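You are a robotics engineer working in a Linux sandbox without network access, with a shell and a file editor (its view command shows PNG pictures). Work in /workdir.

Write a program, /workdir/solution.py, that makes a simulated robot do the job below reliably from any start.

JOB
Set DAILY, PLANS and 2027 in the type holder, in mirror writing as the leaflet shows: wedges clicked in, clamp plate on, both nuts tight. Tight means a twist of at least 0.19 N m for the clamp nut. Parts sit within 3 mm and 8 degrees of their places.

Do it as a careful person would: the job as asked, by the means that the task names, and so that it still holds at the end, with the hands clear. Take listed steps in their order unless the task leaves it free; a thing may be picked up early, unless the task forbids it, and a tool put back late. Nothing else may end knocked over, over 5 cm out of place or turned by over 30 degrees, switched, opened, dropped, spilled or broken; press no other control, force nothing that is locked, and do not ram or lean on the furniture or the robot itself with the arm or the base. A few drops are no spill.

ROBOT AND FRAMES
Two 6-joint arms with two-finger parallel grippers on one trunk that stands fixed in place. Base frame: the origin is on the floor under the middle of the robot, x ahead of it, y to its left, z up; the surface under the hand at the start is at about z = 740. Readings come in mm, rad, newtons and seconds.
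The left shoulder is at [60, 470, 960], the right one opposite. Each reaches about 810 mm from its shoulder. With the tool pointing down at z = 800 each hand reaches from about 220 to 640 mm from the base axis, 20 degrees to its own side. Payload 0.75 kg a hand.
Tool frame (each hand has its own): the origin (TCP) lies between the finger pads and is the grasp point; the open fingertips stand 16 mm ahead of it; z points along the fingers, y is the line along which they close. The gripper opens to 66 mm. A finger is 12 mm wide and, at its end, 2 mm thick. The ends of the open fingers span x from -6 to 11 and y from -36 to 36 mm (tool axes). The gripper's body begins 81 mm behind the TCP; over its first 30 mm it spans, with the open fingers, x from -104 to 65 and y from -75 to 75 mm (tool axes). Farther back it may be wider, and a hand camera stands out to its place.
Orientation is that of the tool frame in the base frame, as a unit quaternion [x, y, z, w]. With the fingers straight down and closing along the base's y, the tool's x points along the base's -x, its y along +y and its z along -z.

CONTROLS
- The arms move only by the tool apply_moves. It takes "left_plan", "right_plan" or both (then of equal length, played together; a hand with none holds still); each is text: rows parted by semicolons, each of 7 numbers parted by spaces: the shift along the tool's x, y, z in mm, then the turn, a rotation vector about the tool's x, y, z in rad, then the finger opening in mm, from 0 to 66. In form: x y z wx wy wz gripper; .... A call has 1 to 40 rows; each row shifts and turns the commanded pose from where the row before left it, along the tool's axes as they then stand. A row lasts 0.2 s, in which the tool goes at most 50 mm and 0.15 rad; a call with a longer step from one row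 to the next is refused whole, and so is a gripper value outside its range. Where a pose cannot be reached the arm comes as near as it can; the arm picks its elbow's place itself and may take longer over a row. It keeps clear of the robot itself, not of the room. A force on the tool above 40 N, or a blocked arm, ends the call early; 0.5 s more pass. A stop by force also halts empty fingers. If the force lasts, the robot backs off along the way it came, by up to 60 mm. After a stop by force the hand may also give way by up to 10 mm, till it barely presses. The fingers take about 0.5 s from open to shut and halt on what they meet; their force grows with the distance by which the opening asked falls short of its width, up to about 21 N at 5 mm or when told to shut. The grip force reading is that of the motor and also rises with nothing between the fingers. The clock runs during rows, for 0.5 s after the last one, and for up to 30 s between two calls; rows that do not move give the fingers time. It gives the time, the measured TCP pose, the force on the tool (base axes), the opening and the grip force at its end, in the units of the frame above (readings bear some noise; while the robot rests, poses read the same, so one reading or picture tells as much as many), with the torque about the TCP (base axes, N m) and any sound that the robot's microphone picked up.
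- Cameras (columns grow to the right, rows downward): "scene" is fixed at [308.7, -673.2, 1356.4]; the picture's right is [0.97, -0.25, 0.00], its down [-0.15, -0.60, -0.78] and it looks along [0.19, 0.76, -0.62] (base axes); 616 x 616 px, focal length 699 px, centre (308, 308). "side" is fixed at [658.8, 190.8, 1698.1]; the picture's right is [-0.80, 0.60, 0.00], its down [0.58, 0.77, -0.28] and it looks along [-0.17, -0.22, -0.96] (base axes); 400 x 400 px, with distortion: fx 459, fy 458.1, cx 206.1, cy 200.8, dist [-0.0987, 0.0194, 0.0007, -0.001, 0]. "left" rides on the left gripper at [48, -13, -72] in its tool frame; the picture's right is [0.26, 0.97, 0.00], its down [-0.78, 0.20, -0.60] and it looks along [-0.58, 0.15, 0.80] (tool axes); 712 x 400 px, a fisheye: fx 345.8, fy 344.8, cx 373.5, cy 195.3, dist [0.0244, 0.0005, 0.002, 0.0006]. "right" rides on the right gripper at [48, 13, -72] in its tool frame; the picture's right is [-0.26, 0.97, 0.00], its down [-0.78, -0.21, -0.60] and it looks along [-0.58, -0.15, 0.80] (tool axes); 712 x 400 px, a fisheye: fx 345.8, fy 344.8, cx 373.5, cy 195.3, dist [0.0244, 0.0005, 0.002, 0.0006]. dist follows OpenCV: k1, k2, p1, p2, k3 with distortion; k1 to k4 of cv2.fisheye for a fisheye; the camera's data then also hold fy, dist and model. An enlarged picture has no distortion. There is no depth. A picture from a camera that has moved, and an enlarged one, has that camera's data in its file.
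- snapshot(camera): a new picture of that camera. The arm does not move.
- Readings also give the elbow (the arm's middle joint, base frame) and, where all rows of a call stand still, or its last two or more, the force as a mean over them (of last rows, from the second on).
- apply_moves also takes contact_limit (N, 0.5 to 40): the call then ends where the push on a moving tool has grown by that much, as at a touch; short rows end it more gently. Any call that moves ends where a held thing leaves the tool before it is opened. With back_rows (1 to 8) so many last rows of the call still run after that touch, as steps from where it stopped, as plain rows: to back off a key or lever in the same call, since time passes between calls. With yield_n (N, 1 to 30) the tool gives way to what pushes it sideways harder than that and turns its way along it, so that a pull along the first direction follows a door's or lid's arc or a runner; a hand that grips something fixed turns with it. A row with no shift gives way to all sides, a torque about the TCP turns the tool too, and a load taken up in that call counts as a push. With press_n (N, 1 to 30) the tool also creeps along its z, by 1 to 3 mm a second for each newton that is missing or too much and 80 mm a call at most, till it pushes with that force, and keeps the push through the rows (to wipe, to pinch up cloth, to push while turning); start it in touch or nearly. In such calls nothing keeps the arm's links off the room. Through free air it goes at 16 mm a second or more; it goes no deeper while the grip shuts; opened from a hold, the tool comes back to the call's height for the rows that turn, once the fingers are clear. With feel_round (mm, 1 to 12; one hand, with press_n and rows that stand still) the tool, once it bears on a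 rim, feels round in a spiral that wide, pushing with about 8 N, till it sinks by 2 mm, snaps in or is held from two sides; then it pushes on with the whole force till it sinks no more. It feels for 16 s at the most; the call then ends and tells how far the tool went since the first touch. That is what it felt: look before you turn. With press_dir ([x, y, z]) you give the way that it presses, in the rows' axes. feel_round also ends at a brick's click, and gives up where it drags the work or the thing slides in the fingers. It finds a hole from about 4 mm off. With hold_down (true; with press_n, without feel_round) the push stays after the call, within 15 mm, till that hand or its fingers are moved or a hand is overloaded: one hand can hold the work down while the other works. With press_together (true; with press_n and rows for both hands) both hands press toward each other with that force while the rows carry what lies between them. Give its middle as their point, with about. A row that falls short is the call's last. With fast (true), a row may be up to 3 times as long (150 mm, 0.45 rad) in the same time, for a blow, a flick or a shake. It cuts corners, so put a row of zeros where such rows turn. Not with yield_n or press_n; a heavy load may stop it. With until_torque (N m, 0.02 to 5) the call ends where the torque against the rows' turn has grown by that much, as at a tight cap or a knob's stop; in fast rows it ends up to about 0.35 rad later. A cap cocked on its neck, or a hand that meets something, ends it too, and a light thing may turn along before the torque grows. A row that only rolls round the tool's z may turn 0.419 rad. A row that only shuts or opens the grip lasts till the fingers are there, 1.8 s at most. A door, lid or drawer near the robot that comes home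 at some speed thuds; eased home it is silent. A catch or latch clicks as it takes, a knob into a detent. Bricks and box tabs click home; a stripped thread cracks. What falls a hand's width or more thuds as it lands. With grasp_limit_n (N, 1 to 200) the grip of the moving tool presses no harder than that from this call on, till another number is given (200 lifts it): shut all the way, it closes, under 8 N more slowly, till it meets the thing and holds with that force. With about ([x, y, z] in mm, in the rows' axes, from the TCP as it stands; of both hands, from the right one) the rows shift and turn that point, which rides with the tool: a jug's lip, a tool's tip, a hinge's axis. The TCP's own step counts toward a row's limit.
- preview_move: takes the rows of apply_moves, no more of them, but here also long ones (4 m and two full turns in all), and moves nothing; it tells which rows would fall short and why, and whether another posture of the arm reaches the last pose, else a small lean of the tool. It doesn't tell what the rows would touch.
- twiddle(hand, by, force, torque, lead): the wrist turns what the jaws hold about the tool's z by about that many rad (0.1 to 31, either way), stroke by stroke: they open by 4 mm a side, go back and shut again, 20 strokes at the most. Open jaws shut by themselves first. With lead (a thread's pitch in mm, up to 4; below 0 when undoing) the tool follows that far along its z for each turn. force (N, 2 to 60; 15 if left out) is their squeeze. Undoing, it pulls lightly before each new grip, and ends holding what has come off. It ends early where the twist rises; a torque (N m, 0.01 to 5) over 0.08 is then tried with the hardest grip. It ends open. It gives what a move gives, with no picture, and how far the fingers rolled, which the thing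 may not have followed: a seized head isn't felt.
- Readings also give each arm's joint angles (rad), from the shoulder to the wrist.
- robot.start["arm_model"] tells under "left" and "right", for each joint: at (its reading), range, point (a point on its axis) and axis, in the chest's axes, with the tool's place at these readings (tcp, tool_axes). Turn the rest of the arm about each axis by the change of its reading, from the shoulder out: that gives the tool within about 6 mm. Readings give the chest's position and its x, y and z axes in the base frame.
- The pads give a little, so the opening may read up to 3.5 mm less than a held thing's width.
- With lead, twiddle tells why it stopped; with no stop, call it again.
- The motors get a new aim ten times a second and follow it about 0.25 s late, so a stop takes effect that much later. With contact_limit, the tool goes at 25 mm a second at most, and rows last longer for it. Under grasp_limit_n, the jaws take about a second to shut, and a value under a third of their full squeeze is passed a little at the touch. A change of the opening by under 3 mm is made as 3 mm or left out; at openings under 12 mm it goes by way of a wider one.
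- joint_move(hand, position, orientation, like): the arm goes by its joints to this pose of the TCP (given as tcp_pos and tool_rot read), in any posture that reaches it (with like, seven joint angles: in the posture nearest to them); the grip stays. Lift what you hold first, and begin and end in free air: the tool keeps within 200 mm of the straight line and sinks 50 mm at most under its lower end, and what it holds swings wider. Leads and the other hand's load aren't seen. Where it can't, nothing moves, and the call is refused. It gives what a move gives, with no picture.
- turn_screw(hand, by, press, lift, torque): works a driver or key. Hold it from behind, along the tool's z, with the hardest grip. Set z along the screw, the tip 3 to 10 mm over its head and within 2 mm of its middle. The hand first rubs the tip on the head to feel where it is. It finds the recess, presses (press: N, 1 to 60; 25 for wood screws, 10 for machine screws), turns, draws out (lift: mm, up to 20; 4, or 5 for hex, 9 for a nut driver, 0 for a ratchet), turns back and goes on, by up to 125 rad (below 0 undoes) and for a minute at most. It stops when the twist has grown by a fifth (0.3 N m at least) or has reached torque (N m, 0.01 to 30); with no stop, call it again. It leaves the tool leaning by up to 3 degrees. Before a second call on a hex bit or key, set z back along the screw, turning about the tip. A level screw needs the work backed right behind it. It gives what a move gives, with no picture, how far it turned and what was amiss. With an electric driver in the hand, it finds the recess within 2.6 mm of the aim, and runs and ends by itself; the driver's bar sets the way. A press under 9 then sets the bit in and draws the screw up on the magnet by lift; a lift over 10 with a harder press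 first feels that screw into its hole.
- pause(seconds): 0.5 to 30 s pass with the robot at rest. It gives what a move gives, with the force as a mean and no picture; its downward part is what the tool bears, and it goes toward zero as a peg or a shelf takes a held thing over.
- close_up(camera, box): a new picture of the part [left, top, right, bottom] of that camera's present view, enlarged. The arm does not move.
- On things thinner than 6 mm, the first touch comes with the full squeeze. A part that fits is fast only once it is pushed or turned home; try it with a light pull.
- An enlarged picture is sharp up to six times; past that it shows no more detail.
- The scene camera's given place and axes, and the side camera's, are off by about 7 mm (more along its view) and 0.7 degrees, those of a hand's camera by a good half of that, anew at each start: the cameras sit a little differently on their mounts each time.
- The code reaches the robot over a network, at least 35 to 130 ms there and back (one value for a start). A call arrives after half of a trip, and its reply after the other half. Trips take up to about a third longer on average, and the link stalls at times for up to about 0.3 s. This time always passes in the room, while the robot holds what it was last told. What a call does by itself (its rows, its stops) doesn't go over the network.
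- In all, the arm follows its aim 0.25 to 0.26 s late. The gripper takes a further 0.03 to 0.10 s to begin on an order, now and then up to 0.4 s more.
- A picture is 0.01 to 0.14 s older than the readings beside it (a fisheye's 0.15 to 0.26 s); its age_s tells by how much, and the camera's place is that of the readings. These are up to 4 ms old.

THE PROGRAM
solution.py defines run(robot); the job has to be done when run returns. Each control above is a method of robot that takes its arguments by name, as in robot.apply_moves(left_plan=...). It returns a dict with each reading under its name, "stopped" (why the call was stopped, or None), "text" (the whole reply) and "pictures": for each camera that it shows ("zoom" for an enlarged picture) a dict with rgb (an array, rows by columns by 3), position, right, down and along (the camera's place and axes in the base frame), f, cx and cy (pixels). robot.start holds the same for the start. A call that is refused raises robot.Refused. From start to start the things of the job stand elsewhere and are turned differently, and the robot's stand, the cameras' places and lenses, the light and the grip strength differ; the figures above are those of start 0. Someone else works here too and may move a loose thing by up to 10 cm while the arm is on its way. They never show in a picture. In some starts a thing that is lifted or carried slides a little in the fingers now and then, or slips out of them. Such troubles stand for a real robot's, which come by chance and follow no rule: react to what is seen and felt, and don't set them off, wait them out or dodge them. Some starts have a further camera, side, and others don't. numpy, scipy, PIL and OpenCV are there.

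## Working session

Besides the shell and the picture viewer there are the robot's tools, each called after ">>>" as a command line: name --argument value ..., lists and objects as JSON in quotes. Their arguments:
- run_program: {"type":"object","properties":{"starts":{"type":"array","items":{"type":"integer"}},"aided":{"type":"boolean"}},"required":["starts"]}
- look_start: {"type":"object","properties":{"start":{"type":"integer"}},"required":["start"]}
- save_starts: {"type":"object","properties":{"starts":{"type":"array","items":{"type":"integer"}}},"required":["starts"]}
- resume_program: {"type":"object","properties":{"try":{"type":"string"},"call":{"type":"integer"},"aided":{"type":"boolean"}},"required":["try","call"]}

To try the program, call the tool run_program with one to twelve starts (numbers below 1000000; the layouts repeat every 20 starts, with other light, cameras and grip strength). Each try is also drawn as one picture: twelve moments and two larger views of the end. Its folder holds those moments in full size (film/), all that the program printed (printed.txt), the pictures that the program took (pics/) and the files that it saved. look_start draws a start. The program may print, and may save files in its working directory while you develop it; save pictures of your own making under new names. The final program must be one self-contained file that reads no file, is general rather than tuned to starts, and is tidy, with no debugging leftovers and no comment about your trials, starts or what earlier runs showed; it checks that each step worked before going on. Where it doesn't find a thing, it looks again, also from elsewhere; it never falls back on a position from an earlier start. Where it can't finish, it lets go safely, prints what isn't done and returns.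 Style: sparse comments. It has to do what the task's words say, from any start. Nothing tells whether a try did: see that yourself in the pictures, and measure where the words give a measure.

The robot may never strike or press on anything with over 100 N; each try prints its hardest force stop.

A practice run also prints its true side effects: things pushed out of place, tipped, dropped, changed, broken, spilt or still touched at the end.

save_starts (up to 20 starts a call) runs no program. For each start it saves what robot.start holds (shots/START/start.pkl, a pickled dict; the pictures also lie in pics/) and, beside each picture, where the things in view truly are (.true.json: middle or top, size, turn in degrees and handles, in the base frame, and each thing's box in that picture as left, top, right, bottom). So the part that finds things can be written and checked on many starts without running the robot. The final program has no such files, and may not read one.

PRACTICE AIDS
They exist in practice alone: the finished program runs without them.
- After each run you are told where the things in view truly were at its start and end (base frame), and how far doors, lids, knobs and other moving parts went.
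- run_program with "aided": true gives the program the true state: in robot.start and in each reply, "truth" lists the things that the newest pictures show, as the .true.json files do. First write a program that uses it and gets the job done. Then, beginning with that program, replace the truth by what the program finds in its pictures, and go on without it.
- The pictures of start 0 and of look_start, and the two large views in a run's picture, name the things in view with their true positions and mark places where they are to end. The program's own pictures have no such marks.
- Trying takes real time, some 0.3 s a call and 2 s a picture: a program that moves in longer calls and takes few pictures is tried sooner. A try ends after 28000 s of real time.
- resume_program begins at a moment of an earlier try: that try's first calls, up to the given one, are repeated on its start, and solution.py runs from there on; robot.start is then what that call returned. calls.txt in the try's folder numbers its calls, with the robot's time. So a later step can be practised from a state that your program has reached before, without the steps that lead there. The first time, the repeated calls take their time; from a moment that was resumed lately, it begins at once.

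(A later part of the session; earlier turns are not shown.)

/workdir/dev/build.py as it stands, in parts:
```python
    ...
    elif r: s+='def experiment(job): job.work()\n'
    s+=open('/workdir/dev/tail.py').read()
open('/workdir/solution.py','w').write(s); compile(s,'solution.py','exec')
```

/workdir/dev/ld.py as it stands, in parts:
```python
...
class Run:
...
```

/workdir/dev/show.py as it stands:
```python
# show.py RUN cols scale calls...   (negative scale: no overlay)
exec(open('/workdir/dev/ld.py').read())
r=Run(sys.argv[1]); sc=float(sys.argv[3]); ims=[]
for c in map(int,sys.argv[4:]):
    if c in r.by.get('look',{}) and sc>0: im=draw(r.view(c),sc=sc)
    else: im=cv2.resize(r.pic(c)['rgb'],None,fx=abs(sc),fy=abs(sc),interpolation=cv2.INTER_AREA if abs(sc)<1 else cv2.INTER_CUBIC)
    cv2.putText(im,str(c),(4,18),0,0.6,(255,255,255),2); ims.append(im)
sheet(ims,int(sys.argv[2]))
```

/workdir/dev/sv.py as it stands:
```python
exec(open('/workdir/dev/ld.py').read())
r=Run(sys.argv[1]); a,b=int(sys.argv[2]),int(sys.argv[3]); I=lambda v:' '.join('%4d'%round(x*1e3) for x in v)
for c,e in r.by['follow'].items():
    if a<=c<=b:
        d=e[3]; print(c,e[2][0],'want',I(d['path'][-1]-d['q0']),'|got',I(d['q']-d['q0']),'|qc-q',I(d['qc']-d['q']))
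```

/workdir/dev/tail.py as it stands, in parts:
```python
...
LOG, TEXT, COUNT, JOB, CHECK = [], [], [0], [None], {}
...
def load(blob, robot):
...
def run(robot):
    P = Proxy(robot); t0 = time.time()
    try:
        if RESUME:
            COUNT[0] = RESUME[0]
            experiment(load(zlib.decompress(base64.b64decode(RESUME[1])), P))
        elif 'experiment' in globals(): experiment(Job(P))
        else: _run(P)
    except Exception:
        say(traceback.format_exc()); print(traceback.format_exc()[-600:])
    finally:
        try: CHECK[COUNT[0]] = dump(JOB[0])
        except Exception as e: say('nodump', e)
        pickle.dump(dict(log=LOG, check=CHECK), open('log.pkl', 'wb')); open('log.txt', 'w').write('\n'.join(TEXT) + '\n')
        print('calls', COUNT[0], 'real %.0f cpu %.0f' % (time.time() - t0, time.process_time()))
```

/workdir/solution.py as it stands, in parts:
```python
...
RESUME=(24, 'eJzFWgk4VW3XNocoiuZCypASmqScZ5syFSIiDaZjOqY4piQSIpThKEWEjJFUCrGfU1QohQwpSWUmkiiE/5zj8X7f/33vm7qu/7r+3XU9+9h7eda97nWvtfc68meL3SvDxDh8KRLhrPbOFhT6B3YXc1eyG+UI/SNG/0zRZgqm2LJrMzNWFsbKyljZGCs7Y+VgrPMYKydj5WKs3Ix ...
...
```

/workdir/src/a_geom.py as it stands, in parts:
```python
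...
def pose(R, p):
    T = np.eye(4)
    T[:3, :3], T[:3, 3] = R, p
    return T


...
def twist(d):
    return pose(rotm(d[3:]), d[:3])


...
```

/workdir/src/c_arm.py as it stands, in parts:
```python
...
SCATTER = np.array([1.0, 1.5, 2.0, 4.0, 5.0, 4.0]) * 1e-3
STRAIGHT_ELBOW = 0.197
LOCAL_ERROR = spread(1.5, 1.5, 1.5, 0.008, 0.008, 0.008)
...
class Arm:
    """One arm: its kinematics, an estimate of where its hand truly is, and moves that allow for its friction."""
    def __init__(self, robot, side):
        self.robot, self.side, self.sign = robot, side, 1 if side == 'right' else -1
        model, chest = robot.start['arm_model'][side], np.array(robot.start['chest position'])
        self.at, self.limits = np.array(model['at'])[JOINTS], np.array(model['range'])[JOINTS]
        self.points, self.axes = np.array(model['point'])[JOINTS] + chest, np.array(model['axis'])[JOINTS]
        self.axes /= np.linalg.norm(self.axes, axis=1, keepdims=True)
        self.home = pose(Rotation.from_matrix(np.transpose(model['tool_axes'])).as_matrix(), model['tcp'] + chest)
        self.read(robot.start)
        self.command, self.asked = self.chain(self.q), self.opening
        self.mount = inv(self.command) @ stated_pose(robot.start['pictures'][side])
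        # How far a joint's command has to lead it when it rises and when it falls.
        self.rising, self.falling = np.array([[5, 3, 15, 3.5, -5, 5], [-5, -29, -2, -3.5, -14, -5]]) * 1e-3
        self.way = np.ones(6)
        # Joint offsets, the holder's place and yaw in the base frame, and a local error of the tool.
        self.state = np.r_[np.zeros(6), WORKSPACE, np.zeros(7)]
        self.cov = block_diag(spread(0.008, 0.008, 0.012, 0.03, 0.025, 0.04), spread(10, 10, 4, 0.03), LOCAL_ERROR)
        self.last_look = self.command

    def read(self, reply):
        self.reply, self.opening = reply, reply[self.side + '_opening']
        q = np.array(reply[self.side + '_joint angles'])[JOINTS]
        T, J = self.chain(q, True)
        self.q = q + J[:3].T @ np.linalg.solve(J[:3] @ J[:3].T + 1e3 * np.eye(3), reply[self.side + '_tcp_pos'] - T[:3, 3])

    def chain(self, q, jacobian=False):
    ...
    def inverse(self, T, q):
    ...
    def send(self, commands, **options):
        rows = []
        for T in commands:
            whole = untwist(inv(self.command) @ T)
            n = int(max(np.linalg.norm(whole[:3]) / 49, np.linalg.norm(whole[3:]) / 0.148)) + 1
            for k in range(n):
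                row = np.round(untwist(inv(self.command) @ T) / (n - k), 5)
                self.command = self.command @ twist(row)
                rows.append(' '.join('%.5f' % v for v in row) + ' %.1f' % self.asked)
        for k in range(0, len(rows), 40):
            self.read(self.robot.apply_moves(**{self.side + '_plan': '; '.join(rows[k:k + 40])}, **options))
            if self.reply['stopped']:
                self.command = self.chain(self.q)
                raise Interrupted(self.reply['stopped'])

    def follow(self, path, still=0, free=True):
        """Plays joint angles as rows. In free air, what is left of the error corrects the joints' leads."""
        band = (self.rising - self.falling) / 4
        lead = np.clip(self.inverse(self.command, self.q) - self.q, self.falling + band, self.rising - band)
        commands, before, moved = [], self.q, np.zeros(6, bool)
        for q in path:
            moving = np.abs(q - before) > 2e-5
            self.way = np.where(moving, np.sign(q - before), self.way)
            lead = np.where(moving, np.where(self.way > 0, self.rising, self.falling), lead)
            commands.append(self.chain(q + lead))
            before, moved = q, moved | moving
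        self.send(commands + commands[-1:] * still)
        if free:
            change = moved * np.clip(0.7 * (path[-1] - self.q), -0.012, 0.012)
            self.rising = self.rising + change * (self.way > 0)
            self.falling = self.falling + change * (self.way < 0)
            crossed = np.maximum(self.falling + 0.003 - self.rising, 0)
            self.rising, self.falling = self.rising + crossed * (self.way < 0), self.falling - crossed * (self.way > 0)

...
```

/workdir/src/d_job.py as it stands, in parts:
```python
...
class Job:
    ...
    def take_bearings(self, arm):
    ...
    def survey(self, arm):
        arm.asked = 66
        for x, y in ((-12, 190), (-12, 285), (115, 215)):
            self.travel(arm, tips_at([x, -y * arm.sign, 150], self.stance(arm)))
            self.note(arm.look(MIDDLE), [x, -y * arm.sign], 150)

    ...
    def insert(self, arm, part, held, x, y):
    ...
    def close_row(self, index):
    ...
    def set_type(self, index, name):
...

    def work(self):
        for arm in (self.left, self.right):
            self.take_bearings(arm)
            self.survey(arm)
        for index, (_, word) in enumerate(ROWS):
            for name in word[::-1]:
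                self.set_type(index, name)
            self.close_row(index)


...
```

>>> resume_program --try "010_start0" --call 24

```text
start 0: the program ran to its end; ended at 146 s after 68 calls; force stops 0; side effects: none; picture: runs/011_start0/film.png
truly, at the start (base frame, mm): type holder middle [485.0, 0.0, 769.0], turned -90.0 degrees; letter y block middle [440.0, -208.0, 764.0], turned -90.0 degrees; letter l block middle [440.0, 266.0, 764.0], turned -90.0 degrees; letter i block middle [505.0, -324.0, 764.0], turned -90.0 degrees; letter a block middle [505.0, 150.0, 764.0], turned -90.0 degrees; letter d block middle [440.0, -324.0, 764.0], turned -90.0 degrees; letter s block middle [440.0, 150.0, 764.0], turned -90.0 degrees; letter n block middle [505.0, -208.0, 764.0], turned -90.0 degrees; letter a block middle [505.0, 266.0, 764.0], turned -90.0 degrees; letter l block middle [440.0, -150.0, 764.0], turned -90.0 degrees; letter p block middle [440.0, 324.0, 764.0], turned -90.0 degrees; figure seven block middle [505.0, -266.0, 764.0], turned -90.0 degrees; figure two block middle [505.0, 208.0, 764.0], turned -90.0 degrees; figure zero block middle [440.0, -266.0, 764.0], turned -90.0 degrees; figure two block middle [440.0, 208.0, 764.0], turned -90.0 degrees; clamp plate middle [606.0, 220.0, 757.0], turned 0.0 degrees
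truly, at the end (base frame, mm): type holder middle [485.0, 0.0, 769.0], turned -90.0 degrees; letter y block middle [440.0, -208.0, 764.0], turned -90.0 degrees; letter l block middle [440.0, 266.0, 764.0], turned -90.0 degrees; letter i block middle [505.0, -324.0, 764.0], turned -90.0 degrees; letter a block middle [505.0, 150.0, 764.0], turned -90.0 degrees; letter d block middle [440.0, -324.0, 764.0], turned -90.0 degrees; letter s block middle [440.0, 150.0, 764.0], turned -90.0 degrees; letter n block middle [505.0, -208.0, 764.0], turned -90.0 degrees; letter a block middle [505.0, 266.0, 764.0], turned -90.0 degrees; letter l block middle [440.0, -150.0, 764.0], turned -90.0 degrees; letter p block middle [440.0, 324.0, 764.0], turned -90.0 degrees; figure seven block middle [505.0, -266.0, 764.0], turned -90.0 degrees; figure two block middle [505.0, 208.0, 764.0], turned -90.0 degrees; figure zero block middle [440.0, -266.0, 764.0], turned -90.0 degrees; figure two block middle [440.0, 208.0, 764.0], turned -90.0 degrees; clamp plate middle [606.0, 220.0, 757.0], turned 0.0 degrees
calls 92 real 159 cpu 1
```

```bash
cd /workdir; grep -v 'left_\|chest\|^$' runs/011_start0/log.txt | cut -c1-260; python3 dev/show.py 011 2 -1 $(python3 -c "
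exec(open('/workdir/dev/ld.py').read())
r=Run('011'); f=sorted(r.file); print(f[0],f[-1])")
```

```text
  25    mv r 14 tip [  3.0 -69.9  72.7] err [3.0 2.1 2.7] dq [-1  1 -9  5 -4  8] 
  25 before jm    6    4    8   -6   -7   -5
  26 after jm    6   -9    1    0   -4   -1
  27 after still    5   -9    0    0   -4   -1
  28 j0 up cmd   30    0    0    0    0    0 | q   32    0   11    0  -11   -3 | lead    3  -10  -11    0    7    2
  29 pause q   32    1   12    0  -11   -3
  30 j0 dn cmd   25    0    0    0    0    0 | q   32    1   11    0   -5   -5 | lead   -2  -11  -11    0    1    4
  31 j0 dn cmd   20    0    0    0    0    0 | q   30    5   10    0    1   -5 | lead   -4  -15  -10    0   -5    4
  32 j0 dn cmd   15    0    0    0    0    0 | q   28    5   10   -5   -4    2 | lead   -7  -14  -10    5    0   -3
  33 j0 dn cmd   10    0    0    0    0    0 | q   20    5   10   -3   -3   -5 | lead   -4  -14  -10    3   -1    4
  34 j0 dn cmd    5    0    0    0    0    0 | q   17    6   10   -8   -3    4 | lead   -7  -15  -10    8   -1   -5
  35 j0 dn cmd    0    0    0    0    0    0 | q    9    6    8   -5    2    2 | lead   -4  -15   -8    5   -6   -3
  36 j0 dn cmd   -5    0    0    0    0    0 | q    2    7    8   -1   -4   -6 | lead   -2  -16   -8    1    0    5
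  37 j0 dn cmd  -10    0    0    0    0    0 | q   -2    6    8   -1    2    0 | lead   -2  -16   -8    1   -6   -1
  38 pause q   -3    7    6   -1    3    0
  39 j0 back cmd    0    0    0    0    0    0 | q   -2    8    5    0   -5   -3 | lead    8  -17   -5    0    1    2
  40 j5 up cmd    0    0    0    0    0   30 | q   -2    8    6    0   -8   18 | lead    7  -17   -6    0    4   11
  41 pause q   -2    8    7    0   -9   18
  42 j5 dn cmd    0    0    0    0    0   25 | q   -1    7   10    0  -10   21 | lead    6  -16  -10    0    6    3
  43 j5 dn cmd    0    0    0    0    0   20 | q   -2    8    9   -3   -5   21 | lead    7  -17   -9    3    1   -2
  44 j5 dn cmd    0    0    0    0    0   15 | q   -1    8    9   -1   -5   14 | lead    7  -17   -9    1    1    0
  45 j5 dn cmd    0    0    0    0    0   10 | q   -1    8   10   -1   -7   14 | lead    7  -17  -10    1    3   -5
  46 j5 dn cmd    0    0    0    0    0    5 | q   -1    8   10   -1   -5    6 | lead    7  -17  -10    1    1   -2
  47 j5 dn cmd    0    0    0    0    0    0 | q   -1    8    9    0   -5   -3 | lead    6  -17   -9    0    1    2
  48 j5 dn cmd    0    0    0    0    0   -5 | q    0    8   10    2   -9   -6 | lead    6  -17  -10   -2    4    0
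  49 j5 dn cmd    0    0    0    0    0  -10 | q    0    8   11   -1   -9   -8 | lead    6  -17  -11    1    5   -3
  50 pause q    0    8   12   -1   -9  -10
  51 j5 back cmd    0    0    0    0    0    0 | q    0    8   12   -1   -1   -6 | lead    6  -17  -12    1   -3    5
  52 j3 up cmd    0    0    0   30    0    0 | q    1    8   11   23   -9   -1 | lead    5  -17  -11    7    5    0
  53 pause q    1    8   13   27  -11   -1
  54 j3 dn cmd    0    0    0   25    0    0 | q    1    8   12   27   -9   -1 | lead    5  -17  -12   -2    5    0
  55 j3 dn cmd    0    0    0   20    0    0 | q    0    8   13   23   -4   -1 | lead    5  -17  -13   -3    0    0
  56 j3 dn cmd    0    0    0   15    0    0 | q    0    7   13   23   -4   -3 | lead    5  -17  -13   -8    0    2
  57 j3 dn cmd    0    0    0   10    0    0 | q    1    7   13   14   -6   -3 | lead    5  -16  -13   -4    2    2
  58 j3 dn cmd    0    0    0    5    0    0 | q    1    8   13   13   -5   -3 | lead    5  -17  -13   -8    1    2
  59 j3 dn cmd    0    0    0    0    0    0 | q    0    8   12    4   -5   -3 | lead    5  -17  -12   -4    1    2
  60 j3 dn cmd    0    0    0   -5    0    0 | q    1    8   13    4   -7   -5 | lead    5  -17  -13   -9    3    4
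  61 j3 dn cmd    0    0    0  -10    0    0 | q    2    9   12   -5   -8   -8 | lead    4  -18  -12   -5    4    7
  62 pause q    2    9   12   -7   -7   -8
  63 j3 back cmd    0    0    0    0    0    0 | q    2    9   12   -3   -7   -3 | lead    4  -18  -12    3    3    2
  64 j4 up cmd    0    0    0    0   30    0 | q    2    9   11    2   14   -8 | lead    4  -18  -11   -2   12    7
  65 pause q    2    9   12    2   16   -8
  66 j4 dn cmd    0    0    0    0   25    0 | q    2    9   12    2   19   -8 | lead    4  -18  -12   -2    2    7
  67 j4 dn cmd    0    0    0    0   20    0 | q    2    8   12    0   17   -5 | lead    4  -18  -12    0   -1    4
  68 j4 dn cmd    0    0    0    0   15    0 | q    2    9   11   -1   12   -5 | lead    3  -18  -11    1   -1    4
  69 j4 dn cmd    0    0    0    0   10    0 | q    2    9   11   -1    7   -5 | lead    3  -18  -11    1   -1    4
  70 j4 dn cmd    0    0    0    0    5    0 | q    2    9   11   -1    5   -3 | lead    4  -18  -11    1   -4    2
  71 j4 dn cmd    0    0    0    0    0    0 | q    2    9   10   -1    5   -1 | lead    4  -19  -10    1   -9    0
  72 j4 dn cmd    0    0    0    0   -5    0 | q    1    9    9   -3   -5    0 | lead    4  -19  -10    3   -4   -1
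  73 j4 dn cmd    0    0    0    0  -10    0 | q    1    9   10   -3   -4   -1 | lead    4  -18  -10    3  -10    0
  74 pause q    1    9    8   -3   -4   -1
  75 j4 back cmd    0    0    0    0    0    0 | q    1   10   10   -1   -9   -5 | lead    4  -19  -10    1    5    4
  77    mv r 3 tip [ -1.9 -75.2  30.8] err [ -1.9  -3.2 -11.2] dq [  0  17   2 -11  -5   6] 
  77 hover lead   -3  -13    4    6   -4   -8 tip [ -1.9 -75.2  30.8] cmd-read [2.3 0.4 6.8] [1.2, 1.2, 2.5]
  78   >> apply_moves stopped in row 5 (right hand): the force on the tool changed by as much as was asked; the commanded pose now lies on the row's line, as far along as the tool got stopped in row 5 (right hand): the force on the tool changed by as much as w
  78 , 0.0, 2.026, 0.661, 0.949, 1.414]
right_tcp_pos: [484.1, -80.3, 789.9]
right_tool_rot: [0.681, 0.692, 0.171, -0.168]
right_contact_force: [-3.1, -2.1, 0.5]
right_moment: [0.08, -0.03, 0.01]
right_opening: 0.0
right_gripper_force: 15.1
right_joint angles: [0.611, 0.82, 0.0, 1.29, 0.553, 0.817, 1.824]
right_elbow: [273.0, -321.0, 1120.9]
right joints allow a turn about the tool's z of: [1.222, -4.887]
stopped in row 5 (right hand): the force on the tool changed by as much as was asked; the commanded pose now lies on the row's line, as far along as the tool got
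  78 stop lead    0    0    0    0    0    0 tip [ -0.9 -75.1  30.2] cmd-read [0.0 0.0 0.0] [-3.1, -2.1, 0.5]
  79 still lead    0    1    0    3    0    0 tip [ -1.1 -75.4  30.2] cmd-read [ 0.1  0.2 -0.1] [-2.0, -1.2, 0.7]
  80 up lead    0  -18  -13   -3    4    6 tip [ -6.4 -78.0  60.5] cmd-read [ 4.6  3.0 13.7] [-0.4, -0.6, -5.3]
  81    mv r 3 tip [  1.0 -71.1  69.3] err [ 1.0  0.9 -0.7] dq [ 2  5 -8 -6  0  1] 
  81 hi lead    4  -21   -5    9   -6   -7 tip [  1.0 -71.1  69.3] cmd-read [ 2.3  5.7 14.5] [-0.1, -0.9, -3.8]
  82    mv r 4 tip [  3.1 -68.6  52.4] err [ 3.1  3.4 10.4] dq [  2 -17   0   6  -9  -5] 
  82 hover lead   -4    9    4    2    3   -1 tip [  3.1 -68.6  52.4] cmd-read [-1.0 -3.3 -6.6] [1.2, 1.9, 3.3]
  83    mv r 4 tip [ -0.4 -71.6  36.9] err [0.0 0.7 2.4] dq [ 1 -4 -1 -2  1 -4] 
  83 near lead   -5    8    2    1    1    1 tip [ -0.4 -71.6  36.9] cmd-read [ 0.2 -3.2 -5.2] [-3.7, -2.2, 2.4]
  84 t: 132.5
right_tcp_pos: [490.0, -73.4, 789.4]
right_tool_rot: [0.674, 0.692, 0.19, -0.175]
right_contact_force: [-9.6, -8.9, 21.3]
right_mean force: [-9.92, -8.33, 18.82]
right_moment: [-0.08, 0.33, 0.13]
right_opening: 0.0
right_gripper_force: 15.5
right_joint angles: [0.607, 0.838, 0.0, 1.272, 0.599, 0.796, 1.775]
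right_elbow: [276.1, -319.7, 1115.9]
right joints allow a turn about the tool's z of: [1.222, -4.712]
  84 pressed lead    1  -17   14  -41   26   39 tip [  5.7 -68.0  30.1] cmd-read [-5.3 -6.7  1.9] [-9.6, -8.9, 21.3]
  85   look r  
  85   reg r True 268 0.68 d [ 2.4 -0.5  0.5] [0.3 0.6 0.1]
  85 seen lead    1  -17   14  -41   26   39 tip [  8.2 -68.5  30.6] cmd-read [-5.3 -6.7  1.9] [-9.6, -8.9, 21.3]
  86 still lead    1  -16   13  -41   28   39 tip [  8.3 -68.4  30.6] cmd-read [-5.4 -6.8  1.9] [-9.6, -7.8, 20.8]
  87 up lead    0  -71   -9  -31   57   50 tip [  0.5 -76.0  36.3] cmd-read [ 1.3  0.6 39.9] [6.6, 4.4, -5.4]
  88    mv r 4 tip [  1.1 -73.4  39.9] err [  1.1  -1.4 -30.1] dq [  0  53   8  18 -51 -43] 
  88 hi lead    5  -72   -4  -31   54   49 tip [  1.1 -73.4  39.9] cmd-read [-1.6  2.1 38.8] [8.3, 4.7, -3.8]
  89    mv r 3 tip [  3.6 -68.4  34.8] err [ 3.6  3.6 -7.2] dq [  0  19  -2  29 -31 -44] 
  89 hover lead    5  -50    0  -26   47   44 tip [  3.6 -68.4  34.8] cmd-read [-3.8  1.4 25.7] [-3.4, -3.4, 2.3]
  90   look r  
  90   reg r True 302 0.75 d [ 0.4  0.1 -0.2] [-0.1  0.2  0.1]
  90 seen lead    5  -50    0  -26   47   44 tip [  3.9 -68.3  34.5] cmd-read [-3.8  1.4 25.7] [-3.4, -3.4, 2.3]
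  91    mv r 24 tip [-122.8 -201.8   94.7] err [  7.2  -1.8 -15.3] dq [ -1  15  34 -27 -89  17] 
  92 nodump 'NoneType' object has no attribute 'parts'
```

View /tmp/m.png

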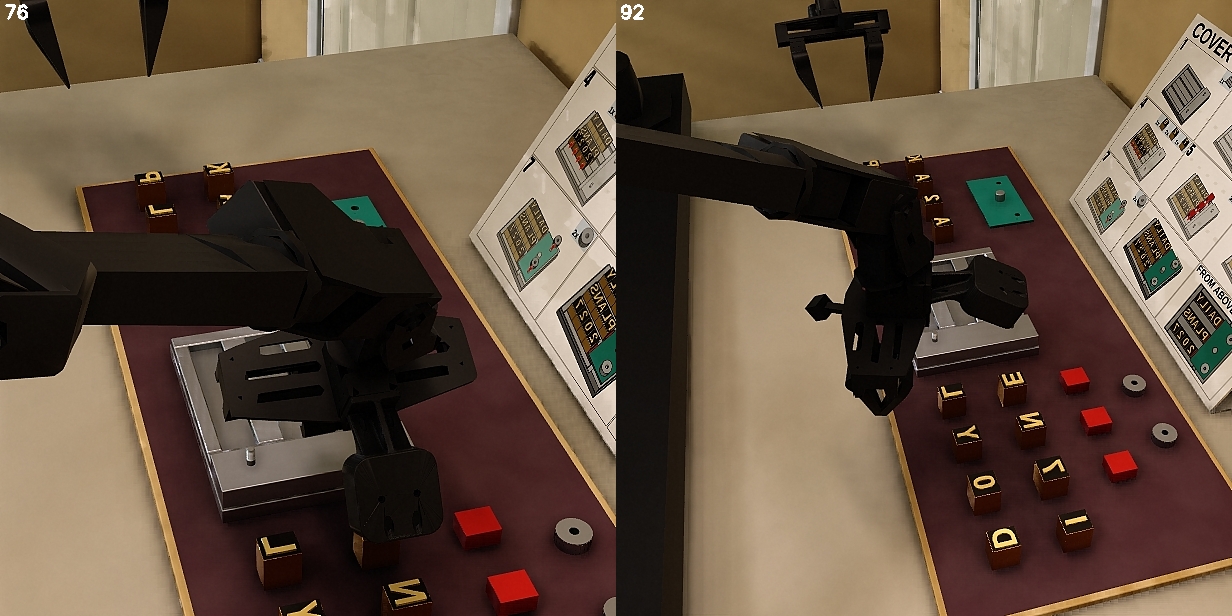

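```bash
cd /workdir; python3 - <<'E'
exec(open('/workdir/dev/ld.py').read())
np.set_printoptions(precision=2)
class R: start=pickle.load(open('shots/0/start.pkl','rb'))
a=Arm(R,'right'); r=Run('011')
rep=r.by['call'][26]; C=pose(Rotation.from_quat(rep[3]['orientation']).as_matrix(),rep[3]['position'])
L=[];Tq=[]
for c in range(27,78):
    e=r.by['call'][c]
    if e[2]=='close_up': continue
    if e[2]=='apply_moves':
        for row in e[3]['right_plan'].split(';'): C=C@twist(np.array(row.split(),float)[:6])
    a.read(e[4]); T,J=a.chain(a.q,True); J[:3]/=1e3
    F=e[4].get('right_mean force',e[4]['right_contact_force'])
    L.append(a.inverse(C,a.q)-a.q); Tq.append(J.T@np.r_[F,e[4]['right_moment']])
L=np.array(L);Tq=np.array(Tq)
for j in range(6):
    p=np.polyfit(L[:,j],Tq[:,j],1); print(j,p,np.corrcoef(L[:,j],Tq[:,j])[0,1].round(2),'zero at',(-p[1]/p[0]*1e3).round(1))
for c in (79,80,81,82,83,84,86,87,88,89):
    e=r.by['call'][c]; a.read(e[4]); T,J=a.chain(a.q,True); J[:3]/=1e3; print(c,J.T@np.r_[e[4]['right_contact_force'],e[4]['right_moment']])
E
```

```text
0 [-71.64   0.26] -0.55 zero at 3.6
1 [-118.29   -2.10] -0.45 zero at -17.8
2 [-45.99  -0.26] -0.12 zero at -5.6
3 [-7.62 -0.02] -0.18 zero at -2.2
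4 [-104.94    0.28] -0.71 zero at 2.7
5 [-4.24  0.01] -0.32 zero at 2.2
79 [ 0.26 -0.11  0.45  0.00  0.34 -0.02]
80 [-0.13  3.02  1.81 -0.42  0.16 -0.01]
81 [-0.30  2.34  1.49 -0.43  0.26 -0.02]
82 [ 0.37 -2.09 -1.60  0.35 -0.31  0.01]
83 [ 0.50 -0.59  0.73  0.06  0.82  0.06]
84 [ 0.11 -9.82 -2.19  0.76  2.02  0.05]
86 [ 0.55 -9.66 -2.27  0.84  1.94  0.06]
87 [-0.74  1.68 -1.01 -0.05 -1.45 -0.01]
88 [-1.27  0.55 -2.01  0.01 -1.79 -0.02]
89 [-0.12 -0.51  0.86 -0.17  0.73  0.01]
```

```bash
cd /workdir; python3 - <<'E'
s=open('src/c_arm.py').read()
s=s.replace("np.array([[5, 3, 15, 3.5, -5, 5], [-5, -29, -2, -3.5, -14, -5]]) * 1e-3","np.array([[6, -11, 4, 4, 5, 4], [-6, -40, -12, -4, -4, -4]]) * 1e-3")
s=s.replace("np.clip(0.7 * (path[-1] - self.q), -0.012, 0.012)","np.clip(LEARNING * (path[-1] - self.q), -0.008, 0.008)")
s=s.replace("STRAIGHT_ELBOW = ","LEARNING = np.array([0.5, 0.6, 0.5, 0.25, 0.25, 0.2])\nSTRAIGHT_ELBOW = ")
s=s.replace("""                self.command = self.chain(self.q)
                raise""","""                self.command = self.chain(self.q + (self.rising + self.falling) / 2)
                raise""")
s=s.replace("""    def follow(self""","""    def anchor(self):
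        \"\"\"Makes the commanded pose known exactly, by one absolute move on the spot.\"\"\"
        q = self.q + (self.rising + self.falling) / 2
        self.command = self.chain(q)
        self.read(self.robot.joint_move(hand=self.side, position=self.command[:3, 3].tolist(), like=np.insert(q, 2, 0).tolist(),
                                        orientation=Rotation.from_matrix(self.command[:3, :3]).as_quat().tolist()))

    def follow(self""")
open('src/c_arm.py','w').write(s)
s=open('src/d_job.py').read()
s=s.replace("""    def work(self):
""","""    def work(self):
        for arm in (self.left, self.right):
            arm.anchor()
""")
open('src/d_job.py','w').write(s)
s=open('dev/tail.py').read()
s=s.replace("""            experiment(load(zlib.decompress(base64.b64decode(RESUME[1])), P))""","""            JOB[0] = load(zlib.decompress(base64.b64decode(RESUME[1])), P); experiment(JOB[0])""")
s=s.replace("print(traceback.format_exc()[-600:])","print(traceback.format_exc()[-200:])")
open('dev/tail.py','w').write(s)
E
cat > dev/e1.py <<'E'
def experiment(job):
    for arm in (job.left, job.right): arm.anchor()
    for arm in (job.left, job.right):
        job.take_bearings(arm); job.survey(arm)
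    for name in 'YLI': job.set_type(0, name)
    job.close_row(0)
    for name in 'SNALP': job.set_type(1, name)
    job.close_row(1)
    for name in '7202': job.set_type(2, name)
    job.close_row(2)
E
python3 dev/build.py --exp dev/e1.py
```

```text
(no output)
```

>>> run_program --starts '[0]'

```text
start 0: the program ran to its end; ended at 676 s after 364 calls; force stops 0; side effects: none; picture: runs/012_start0/film.png
truly, at the start (base frame, mm): type holder middle [485.0, 0.0, 769.0], turned -90.0 degrees; letter y block middle [440.0, -208.0, 764.0], turned -90.0 degrees; letter l block middle [440.0, 266.0, 764.0], turned -90.0 degrees; letter i block middle [505.0, -324.0, 764.0], turned -90.0 degrees; letter a block middle [505.0, 150.0, 764.0], turned -90.0 degrees; letter d block middle [440.0, -324.0, 764.0], turned -90.0 degrees; letter s block middle [440.0, 150.0, 764.0], turned -90.0 degrees; letter n block middle [505.0, -208.0, 764.0], turned -90.0 degrees; letter a block middle [505.0, 266.0, 764.0], turned -90.0 degrees; letter l block middle [440.0, -150.0, 764.0], turned -90.0 degrees; letter p block middle [440.0, 324.0, 764.0], turned -90.0 degrees; figure seven block middle [505.0, -266.0, 764.0], turned -90.0 degrees; figure two block middle [505.0, 208.0, 764.0], turned -90.0 degrees; figure zero block middle [440.0, -266.0, 764.0], turned -90.0 degrees; figure two block middle [440.0, 208.0, 764.0], turned -90.0 degrees; clamp plate middle [606.0, 220.0, 757.0], turned 0.0 degrees
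truly, at the end (base frame, mm): type holder middle [485.0, 1.0, 769.0], turned -90.0 degrees; letter y block middle [530.0, 65.0, 771.0], turned 139.0 degrees; letter l block middle [485.0, 10.0, 776.0], turned -88.0 degrees; letter i block middle [530.0, 20.0, 776.0], turned -90.0 degrees; letter a block middle [485.0, 30.0, 776.0], turned -88.0 degrees; letter d block middle [440.0, -324.0, 764.0], turned -90.0 degrees; letter s block middle [485.0, 69.0, 776.0], turned -88.0 degrees; letter n block middle [485.0, 50.0, 776.0], turned -88.0 degrees; letter a block middle [505.0, 266.0, 764.0], turned -90.0 degrees; letter l block middle [530.0, 40.0, 776.0], turned -90.0 degrees; letter p block middle [485.0, -10.0, 776.0], turned -88.0 degrees; figure seven block middle [440.0, 68.0, 776.0], turned -89.0 degrees; figure two block middle [440.0, 43.0, 776.0], turned -89.0 degrees; figure zero block middle [440.0, 18.0, 776.0], turned -89.0 degrees; figure two block middle [440.0, -7.0, 776.0], turned -89.0 degrees; clamp plate middle [606.0, 220.0, 757.0], turned 0.0 degrees
calls 364 real 891 cpu 23
```

```bash
cd /workdir; awk '$1>=26 && $1<=92' runs/012_start0/log.txt | cut -c1-150 | head -150
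```

```text
  26   look r [173, 0, 573, 400] [ 0.4  0.1 -0.0]
  26   det I [  26.2 -322.5    0.8] -1 0.99; E [  27.0 -151.6    1.1] -1 0.97; 7 [  26.8 -265.2    1.4] 0 0.99
  26   det wedge [  96.0 -265.2    3.5] -0 0.99; wedge [  96.3 -208.7    4.5] -0 0.99; wedge [  96.3 -152.0    2.9] 0 0.99
  26   det nut [ 154.7 -240.1    4.4] -0 1.00; nut [ 155.0 -171.5    3.4] -0 0.99
  26 == set_type 0 Y
  26 == pick right Y
  27    mv r 14 tip [ -36.6 -210.9   51.0] err [ 0.8  0.3 -0.1] dq [ 0  2 -3 -1  0  5] 
  28   look r  
  28   det Y [ -40.5 -211.5    0.5] 0 0.99
  29    mv r 5 tip [ -40.4 -207.8   41.0] err [0.1 0.8 0.2] dq [ 3 -1  1  1 -5  6] 
  30    mv r 5 tip [ -38.8 -207.6   24.0] err [1.6 1.0 0.5] dq [  0   1  -1   9  -5 -12] 
  31    mv r 3 tip [ -41.2 -208.9   19.5] err [-0.3 -0.4  0.7] dq [ 0 -3  1 -5  1  2] 
  32   grip r 0 24.40 21.30
  32 == insert right Y 45.00 -14.60
  33    mv r 20 tip [ 42.1 -14.8  61.4] err [-2.9 -2.8 -9.5] dq [  0   2  24   0 -10   0] 
  34   look r  [-0.2  0.4  0.2]
  34   reg r True 411 0.78 d [ 0.6 -0.3  1.0] [-0.1  0.2 -0.2]
  34   fit Y [ 42.1 -18.1  42.7] [-0.7  0.9 -0.8] moved [-0.3 -0.2 -0.8] 0.98
  35    mv r 15 tip [ 44.7 -13.1  59.0] err [-1.1 -0.7 -9.2] dq [  0  21 -14  -2   9   7] 
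  36    mv r 3 tip [ 43.3 -14.0  59.6] err [-2.9 -2.2 -8.1] dq [ 0 11  2 -1  8 -1] 
  37    mv r 3 tip [ 44.2 -12.9  64.5] err [-1.7 -0.6 -3.7] dq [1 5 1 0 4 0] 
  38    mv r 3 tip [ 44.3 -12.4  68.9] err [-0.5 -0.1  0.2] dq [ 0  0 -1  1  4 -2] 
  39    mv r 5 tip [ 45.5 -13.8  44.4] err [-0.4 -1.8 -2.7] dq [-1  3  1 -3  3 -2] 
  40    mv r 3 tip [ 46.4 -13.3  46.3] err [ 0.6 -1.5 -0.4] dq [-2  1 -3 -5  6  5] 
  41   look r  [-0.2  0.1  0.5]
  41   reg r True 392 0.74 d [ 0.1 -0.2 -0.3] [-0.0  0.2 -0.1]
  41   fit Y [ 48.4 -16.1  25.8] [ 0.4 -6.1  0.3] moved [-0.0  0.0 -0.4] 0.98
  42    mv r 3 tip [ 46.1 -12.7  43.2] err [ 0.3 -0.8 -1.3] dq [-1 -1  6  1 -6 -5] 
  43    mv r 3 tip [ 46.0 -10.0  39.2] err [0.6 1.8 0.7] dq [  0   7 -16   2   8   0] C
  44    mv r 10 tip [ 41.4 -12.7  37.5] err [ 0.3 -0.8 -0.1] dq [-1 -1  2  0  0 -4] C
  45    mv r 15 tip [ 44.2 -11.3  34.0] err [0.4 0.2 1.4] dq [ 0  0 -5 -2  4  2] C
  46   look r  
  46   reg r True 365 0.74 d [0.4 0.1 0.4] [ 0.1  0.0 -0.1]
  46   fit Y [ 44.4 -14.2  14.3] [-1.0 -0.2 -0.2] moved [-0.0  0.0  0.1] 0.98
  47   grip r 34 34.60 0.20
  48    mv r 6 tip [ 44.3 -12.0  72.7] err [ 0.5 -0.3  5.1] dq [  0 -16  16  -3  -8  -5] 
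  48 == set_type 0 L
  48 == close_row 0
  49    mv r 16 tip [ 41.7 -35.5  49.6] err [-1.1  1.0 -1.9] dq [ 2  4 -2  0  0  1] 
  50   look r  
  50   reg r True 474 0.81 d [ 0.5 -0.5 -0.4] [-0.2 -0.2 -0.0]
  51    mv r 3 tip [ 41.4 -36.0  42.6] err [-1.3  0.5  0.0] dq [ 0 -1  1  9  4 -7] 
  52    mv r 5 tip [ 41.8 -36.1  21.2] err [-0.9 -0.6 -3.3] dq [ 0  5 -1  1  2  1] 
  53    mv r 3 tip [ 41.2 -35.8  22.5] err [-1.3 -0.3 -2.1] dq [0 3 0 1 5 1] 
  54    mv r 20 tip [51.4 49.3 32.5] err [ 8.6 -2.8  9.0] dq [-13   0 -28   2  22  -3] 
  55    mv r 4 tip [54.7 51.1 33.8] err [11.9 -7.5 10.3] dq [-18 -12  -9 -10  13   8] C
  56    mv r 10 tip [38.9 55.0 63.0] err [-3.8  5.8  1.5] dq [  9   6 -15   1   5   5] 
  56 == inspect_row right 0
  57   look r  
  57   reg r True 90 0.63 d [ 1.7 -0.9 -0.7] [-0.3 -0.1  0.0]
  57   fit Y [45.4 72.0 12.4] [-0.0  0.1 -0.1] moved [0.4 1.6 0.4] 0.02
  57 == pick right L
  58    mv r 20 tip [ -37.4 -154.7   53.5] err [0.0 0.2 1.8] dq [ 1 -7  7  3 -9 -2] 
  59   look r  
  59   det L [ -43.2 -151.6    2.9] -1 0.99
  60    mv r 6 tip [ -42.4 -146.8   43.9] err [0.6 1.9 1.0] dq [ 5 -2  0  0 -9  1] 
  61    mv r 3 tip [ -42.0 -147.4   44.2] err [1.0 1.2 1.5] dq [-1  0 -4  6  2 -2] 
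  62    mv r 9 tip [ -42.8 -148.3   25.5] err [ 0.3  0.3 -0.4] dq [ 0  2 -1  4 -1 -3] 
  63    mv r 4 tip [ -45.2 -147.8   21.5] err [-2.0  0.8  0.5] dq [ 2 -1  1 -1  5  2] 
  64    mv r 3 tip [ -44.5 -147.7   20.4] err [-1.3  1.1 -0.8] dq [ 5  1  0 -5 -2 11] 
  65    mv r 3 tip [ -43.6 -147.2   20.7] err [-0.6  1.4 -0.1] dq [ 4  0 -1 -1 -2  4] 
  66    mv r 3 tip [ -41.7 -148.7   20.9] err [ 1.0 -0.5  0.2] dq [-3  0  1  7 -1 -7] 
  67    mv r 3 tip [ -44.0 -147.6   20.1] err [-1.1  0.8 -0.3] dq [ 4  0 -1 -8  0 11] 
  68   grip r 0 24.40 20.90
  68 == insert right L 45.00 -12.60
  69    mv r 18 tip [ 41.0 -11.2  59.1] err [ -4.0  -2.6 -10.1] dq [ 0  8 15  1  1 -2] 
  70   look r  
  70   reg r True 395 0.74 d [-0.3 -0.3  0.2] [ 0.0  0.0 -0.1]
  70   fit L [ 40.3 -15.5  41.2] [-1.0  1.1 -0.5] moved [-0.1  0.2 -1.0] 0.97
  71    mv r 15 tip [ 47.4 -10.5  66.1] err [ 1.8 -1.1 -0.5] dq [ -3   6 -12  -3   9  -2] 
  72    mv r 3 tip [47.0 -9.9 66.1] err [ 1.2 -1.0  0.0] dq [-3  0  1  3 -1 -4] 
  73    mv r 5 tip [45.2 -8.9 45.6] err [-0.5  0.2  0.1] dq [ 2 -3  5 -3 -5  4] 
  74   look r  [-0.2  0.1 -0.8]
  74   reg r True 394 0.72 d [-0.1  0.3  0.5] [ 0.1  0.1 -0.0]
  74   fit L [ 47.2 -12.1  27.7] [ 0.2 -6.5 -0.1] moved [-0.0 -0.1 -0.2] 0.97
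  75    mv r 3 tip [43.4 -9.5 39.6] err [-2.2 -0.9 -3.1] dq [ 0  4  0  2  9 -1] 
  76    mv r 3 tip [45.7 -7.9 45.1] err [0.4 0.1 2.2] dq [ 0  0 -9 -7 10  5] 
  77    mv r 3 tip [44.7 -8.4 43.3] err [-0.5 -0.2  0.5] dq [ 0 -1  0  0  3  0] 
  78    mv r 3 tip [42.8 -7.9 35.5] err [-2.5  0.9 -1.2] dq [ 2  3 -3  1  8  0] C
  79    mv r 3 tip [42.5 -9.4 37.3] err [ 1.0 -0.5  1.6] dq [  0  -8  11   0 -12  -3] C
  80    mv r 15 tip [ 44.6 -11.6  33.3] err [ 1.1 -2.7  2.4] dq [-4 -8  7 -4  4  5] C
  81   look r  
  81   reg r True 370 0.74 d [0.2 0.2 0.2] [ 0.0 -0.0 -0.1]
  81   fit L [ 44.7 -15.2  14.9] [-0.4  0.1 -0.3] moved [-0.0 -0.1 -0.0] 0.98
  82   grip r 34 34.60 0.00
  83    mv r 6 tip [ 45.2 -12.0  70.2] err [ 0.7 -0.5  1.8] dq [-1  1 -9 -5  9  5] 
  83 == set_type 0 I
  83 == close_row 0
  84    mv r 16 tip [ 42.4 -36.3  54.2] err [-0.3  1.4  2.5] dq [ 2 -4  0 -2 -1  3] 
  85   look r  
  85   reg r True 470 0.82 d [ 0.1 -0.6 -0.2] [-0.1 -0.1  0.0]
  86    mv r 3 tip [ 41.1 -38.0  41.0] err [-1.6  0.0 -1.9] dq [ 0  1  3  9  1 -9] 
  87    mv r 3 tip [ 41.8 -38.7  40.5] err [-0.9 -1.2 -1.4] dq [ 0  1  0 -9  6 14] 
  88    mv r 6 tip [ 41.8 -37.6  23.2] err [-0.8 -0.9 -1.5] dq [ 0  2 -2 -7  7  9] 
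  89    mv r 16 tip [43.9 23.0 17.6] err [ 1.3 -9.0 -6.1] dq [-10   1  10  -6  15   0] 
  90    mv r 7 tip [50.5 23.2 15.7] err [  7.9 -15.2  -8.0] dq [-23   5   7 -10  16   8] C
  91    mv r 10 tip [39.7 34.4 67.3] err [-3.0  5.4  5.6] dq [  8  -3 -10   1   6   0] 
  91 == inspect_row right 0
  92   look r  
  92   reg r True 148 0.62 d [ 0.7 -0.1 -0.6] [-0.1 -0.1 -0.0]
  92   fit Y [45.3 74.9 12.9] [-0.1  0.1 -0.1] moved [0.3 4.5 0.9] 0.15
  92   fit L [45.6 54.2 12.5] [-0.1  0.1 -0.1] moved [0.6 3.8 0.5] 0.23
  92 == pick right I
```

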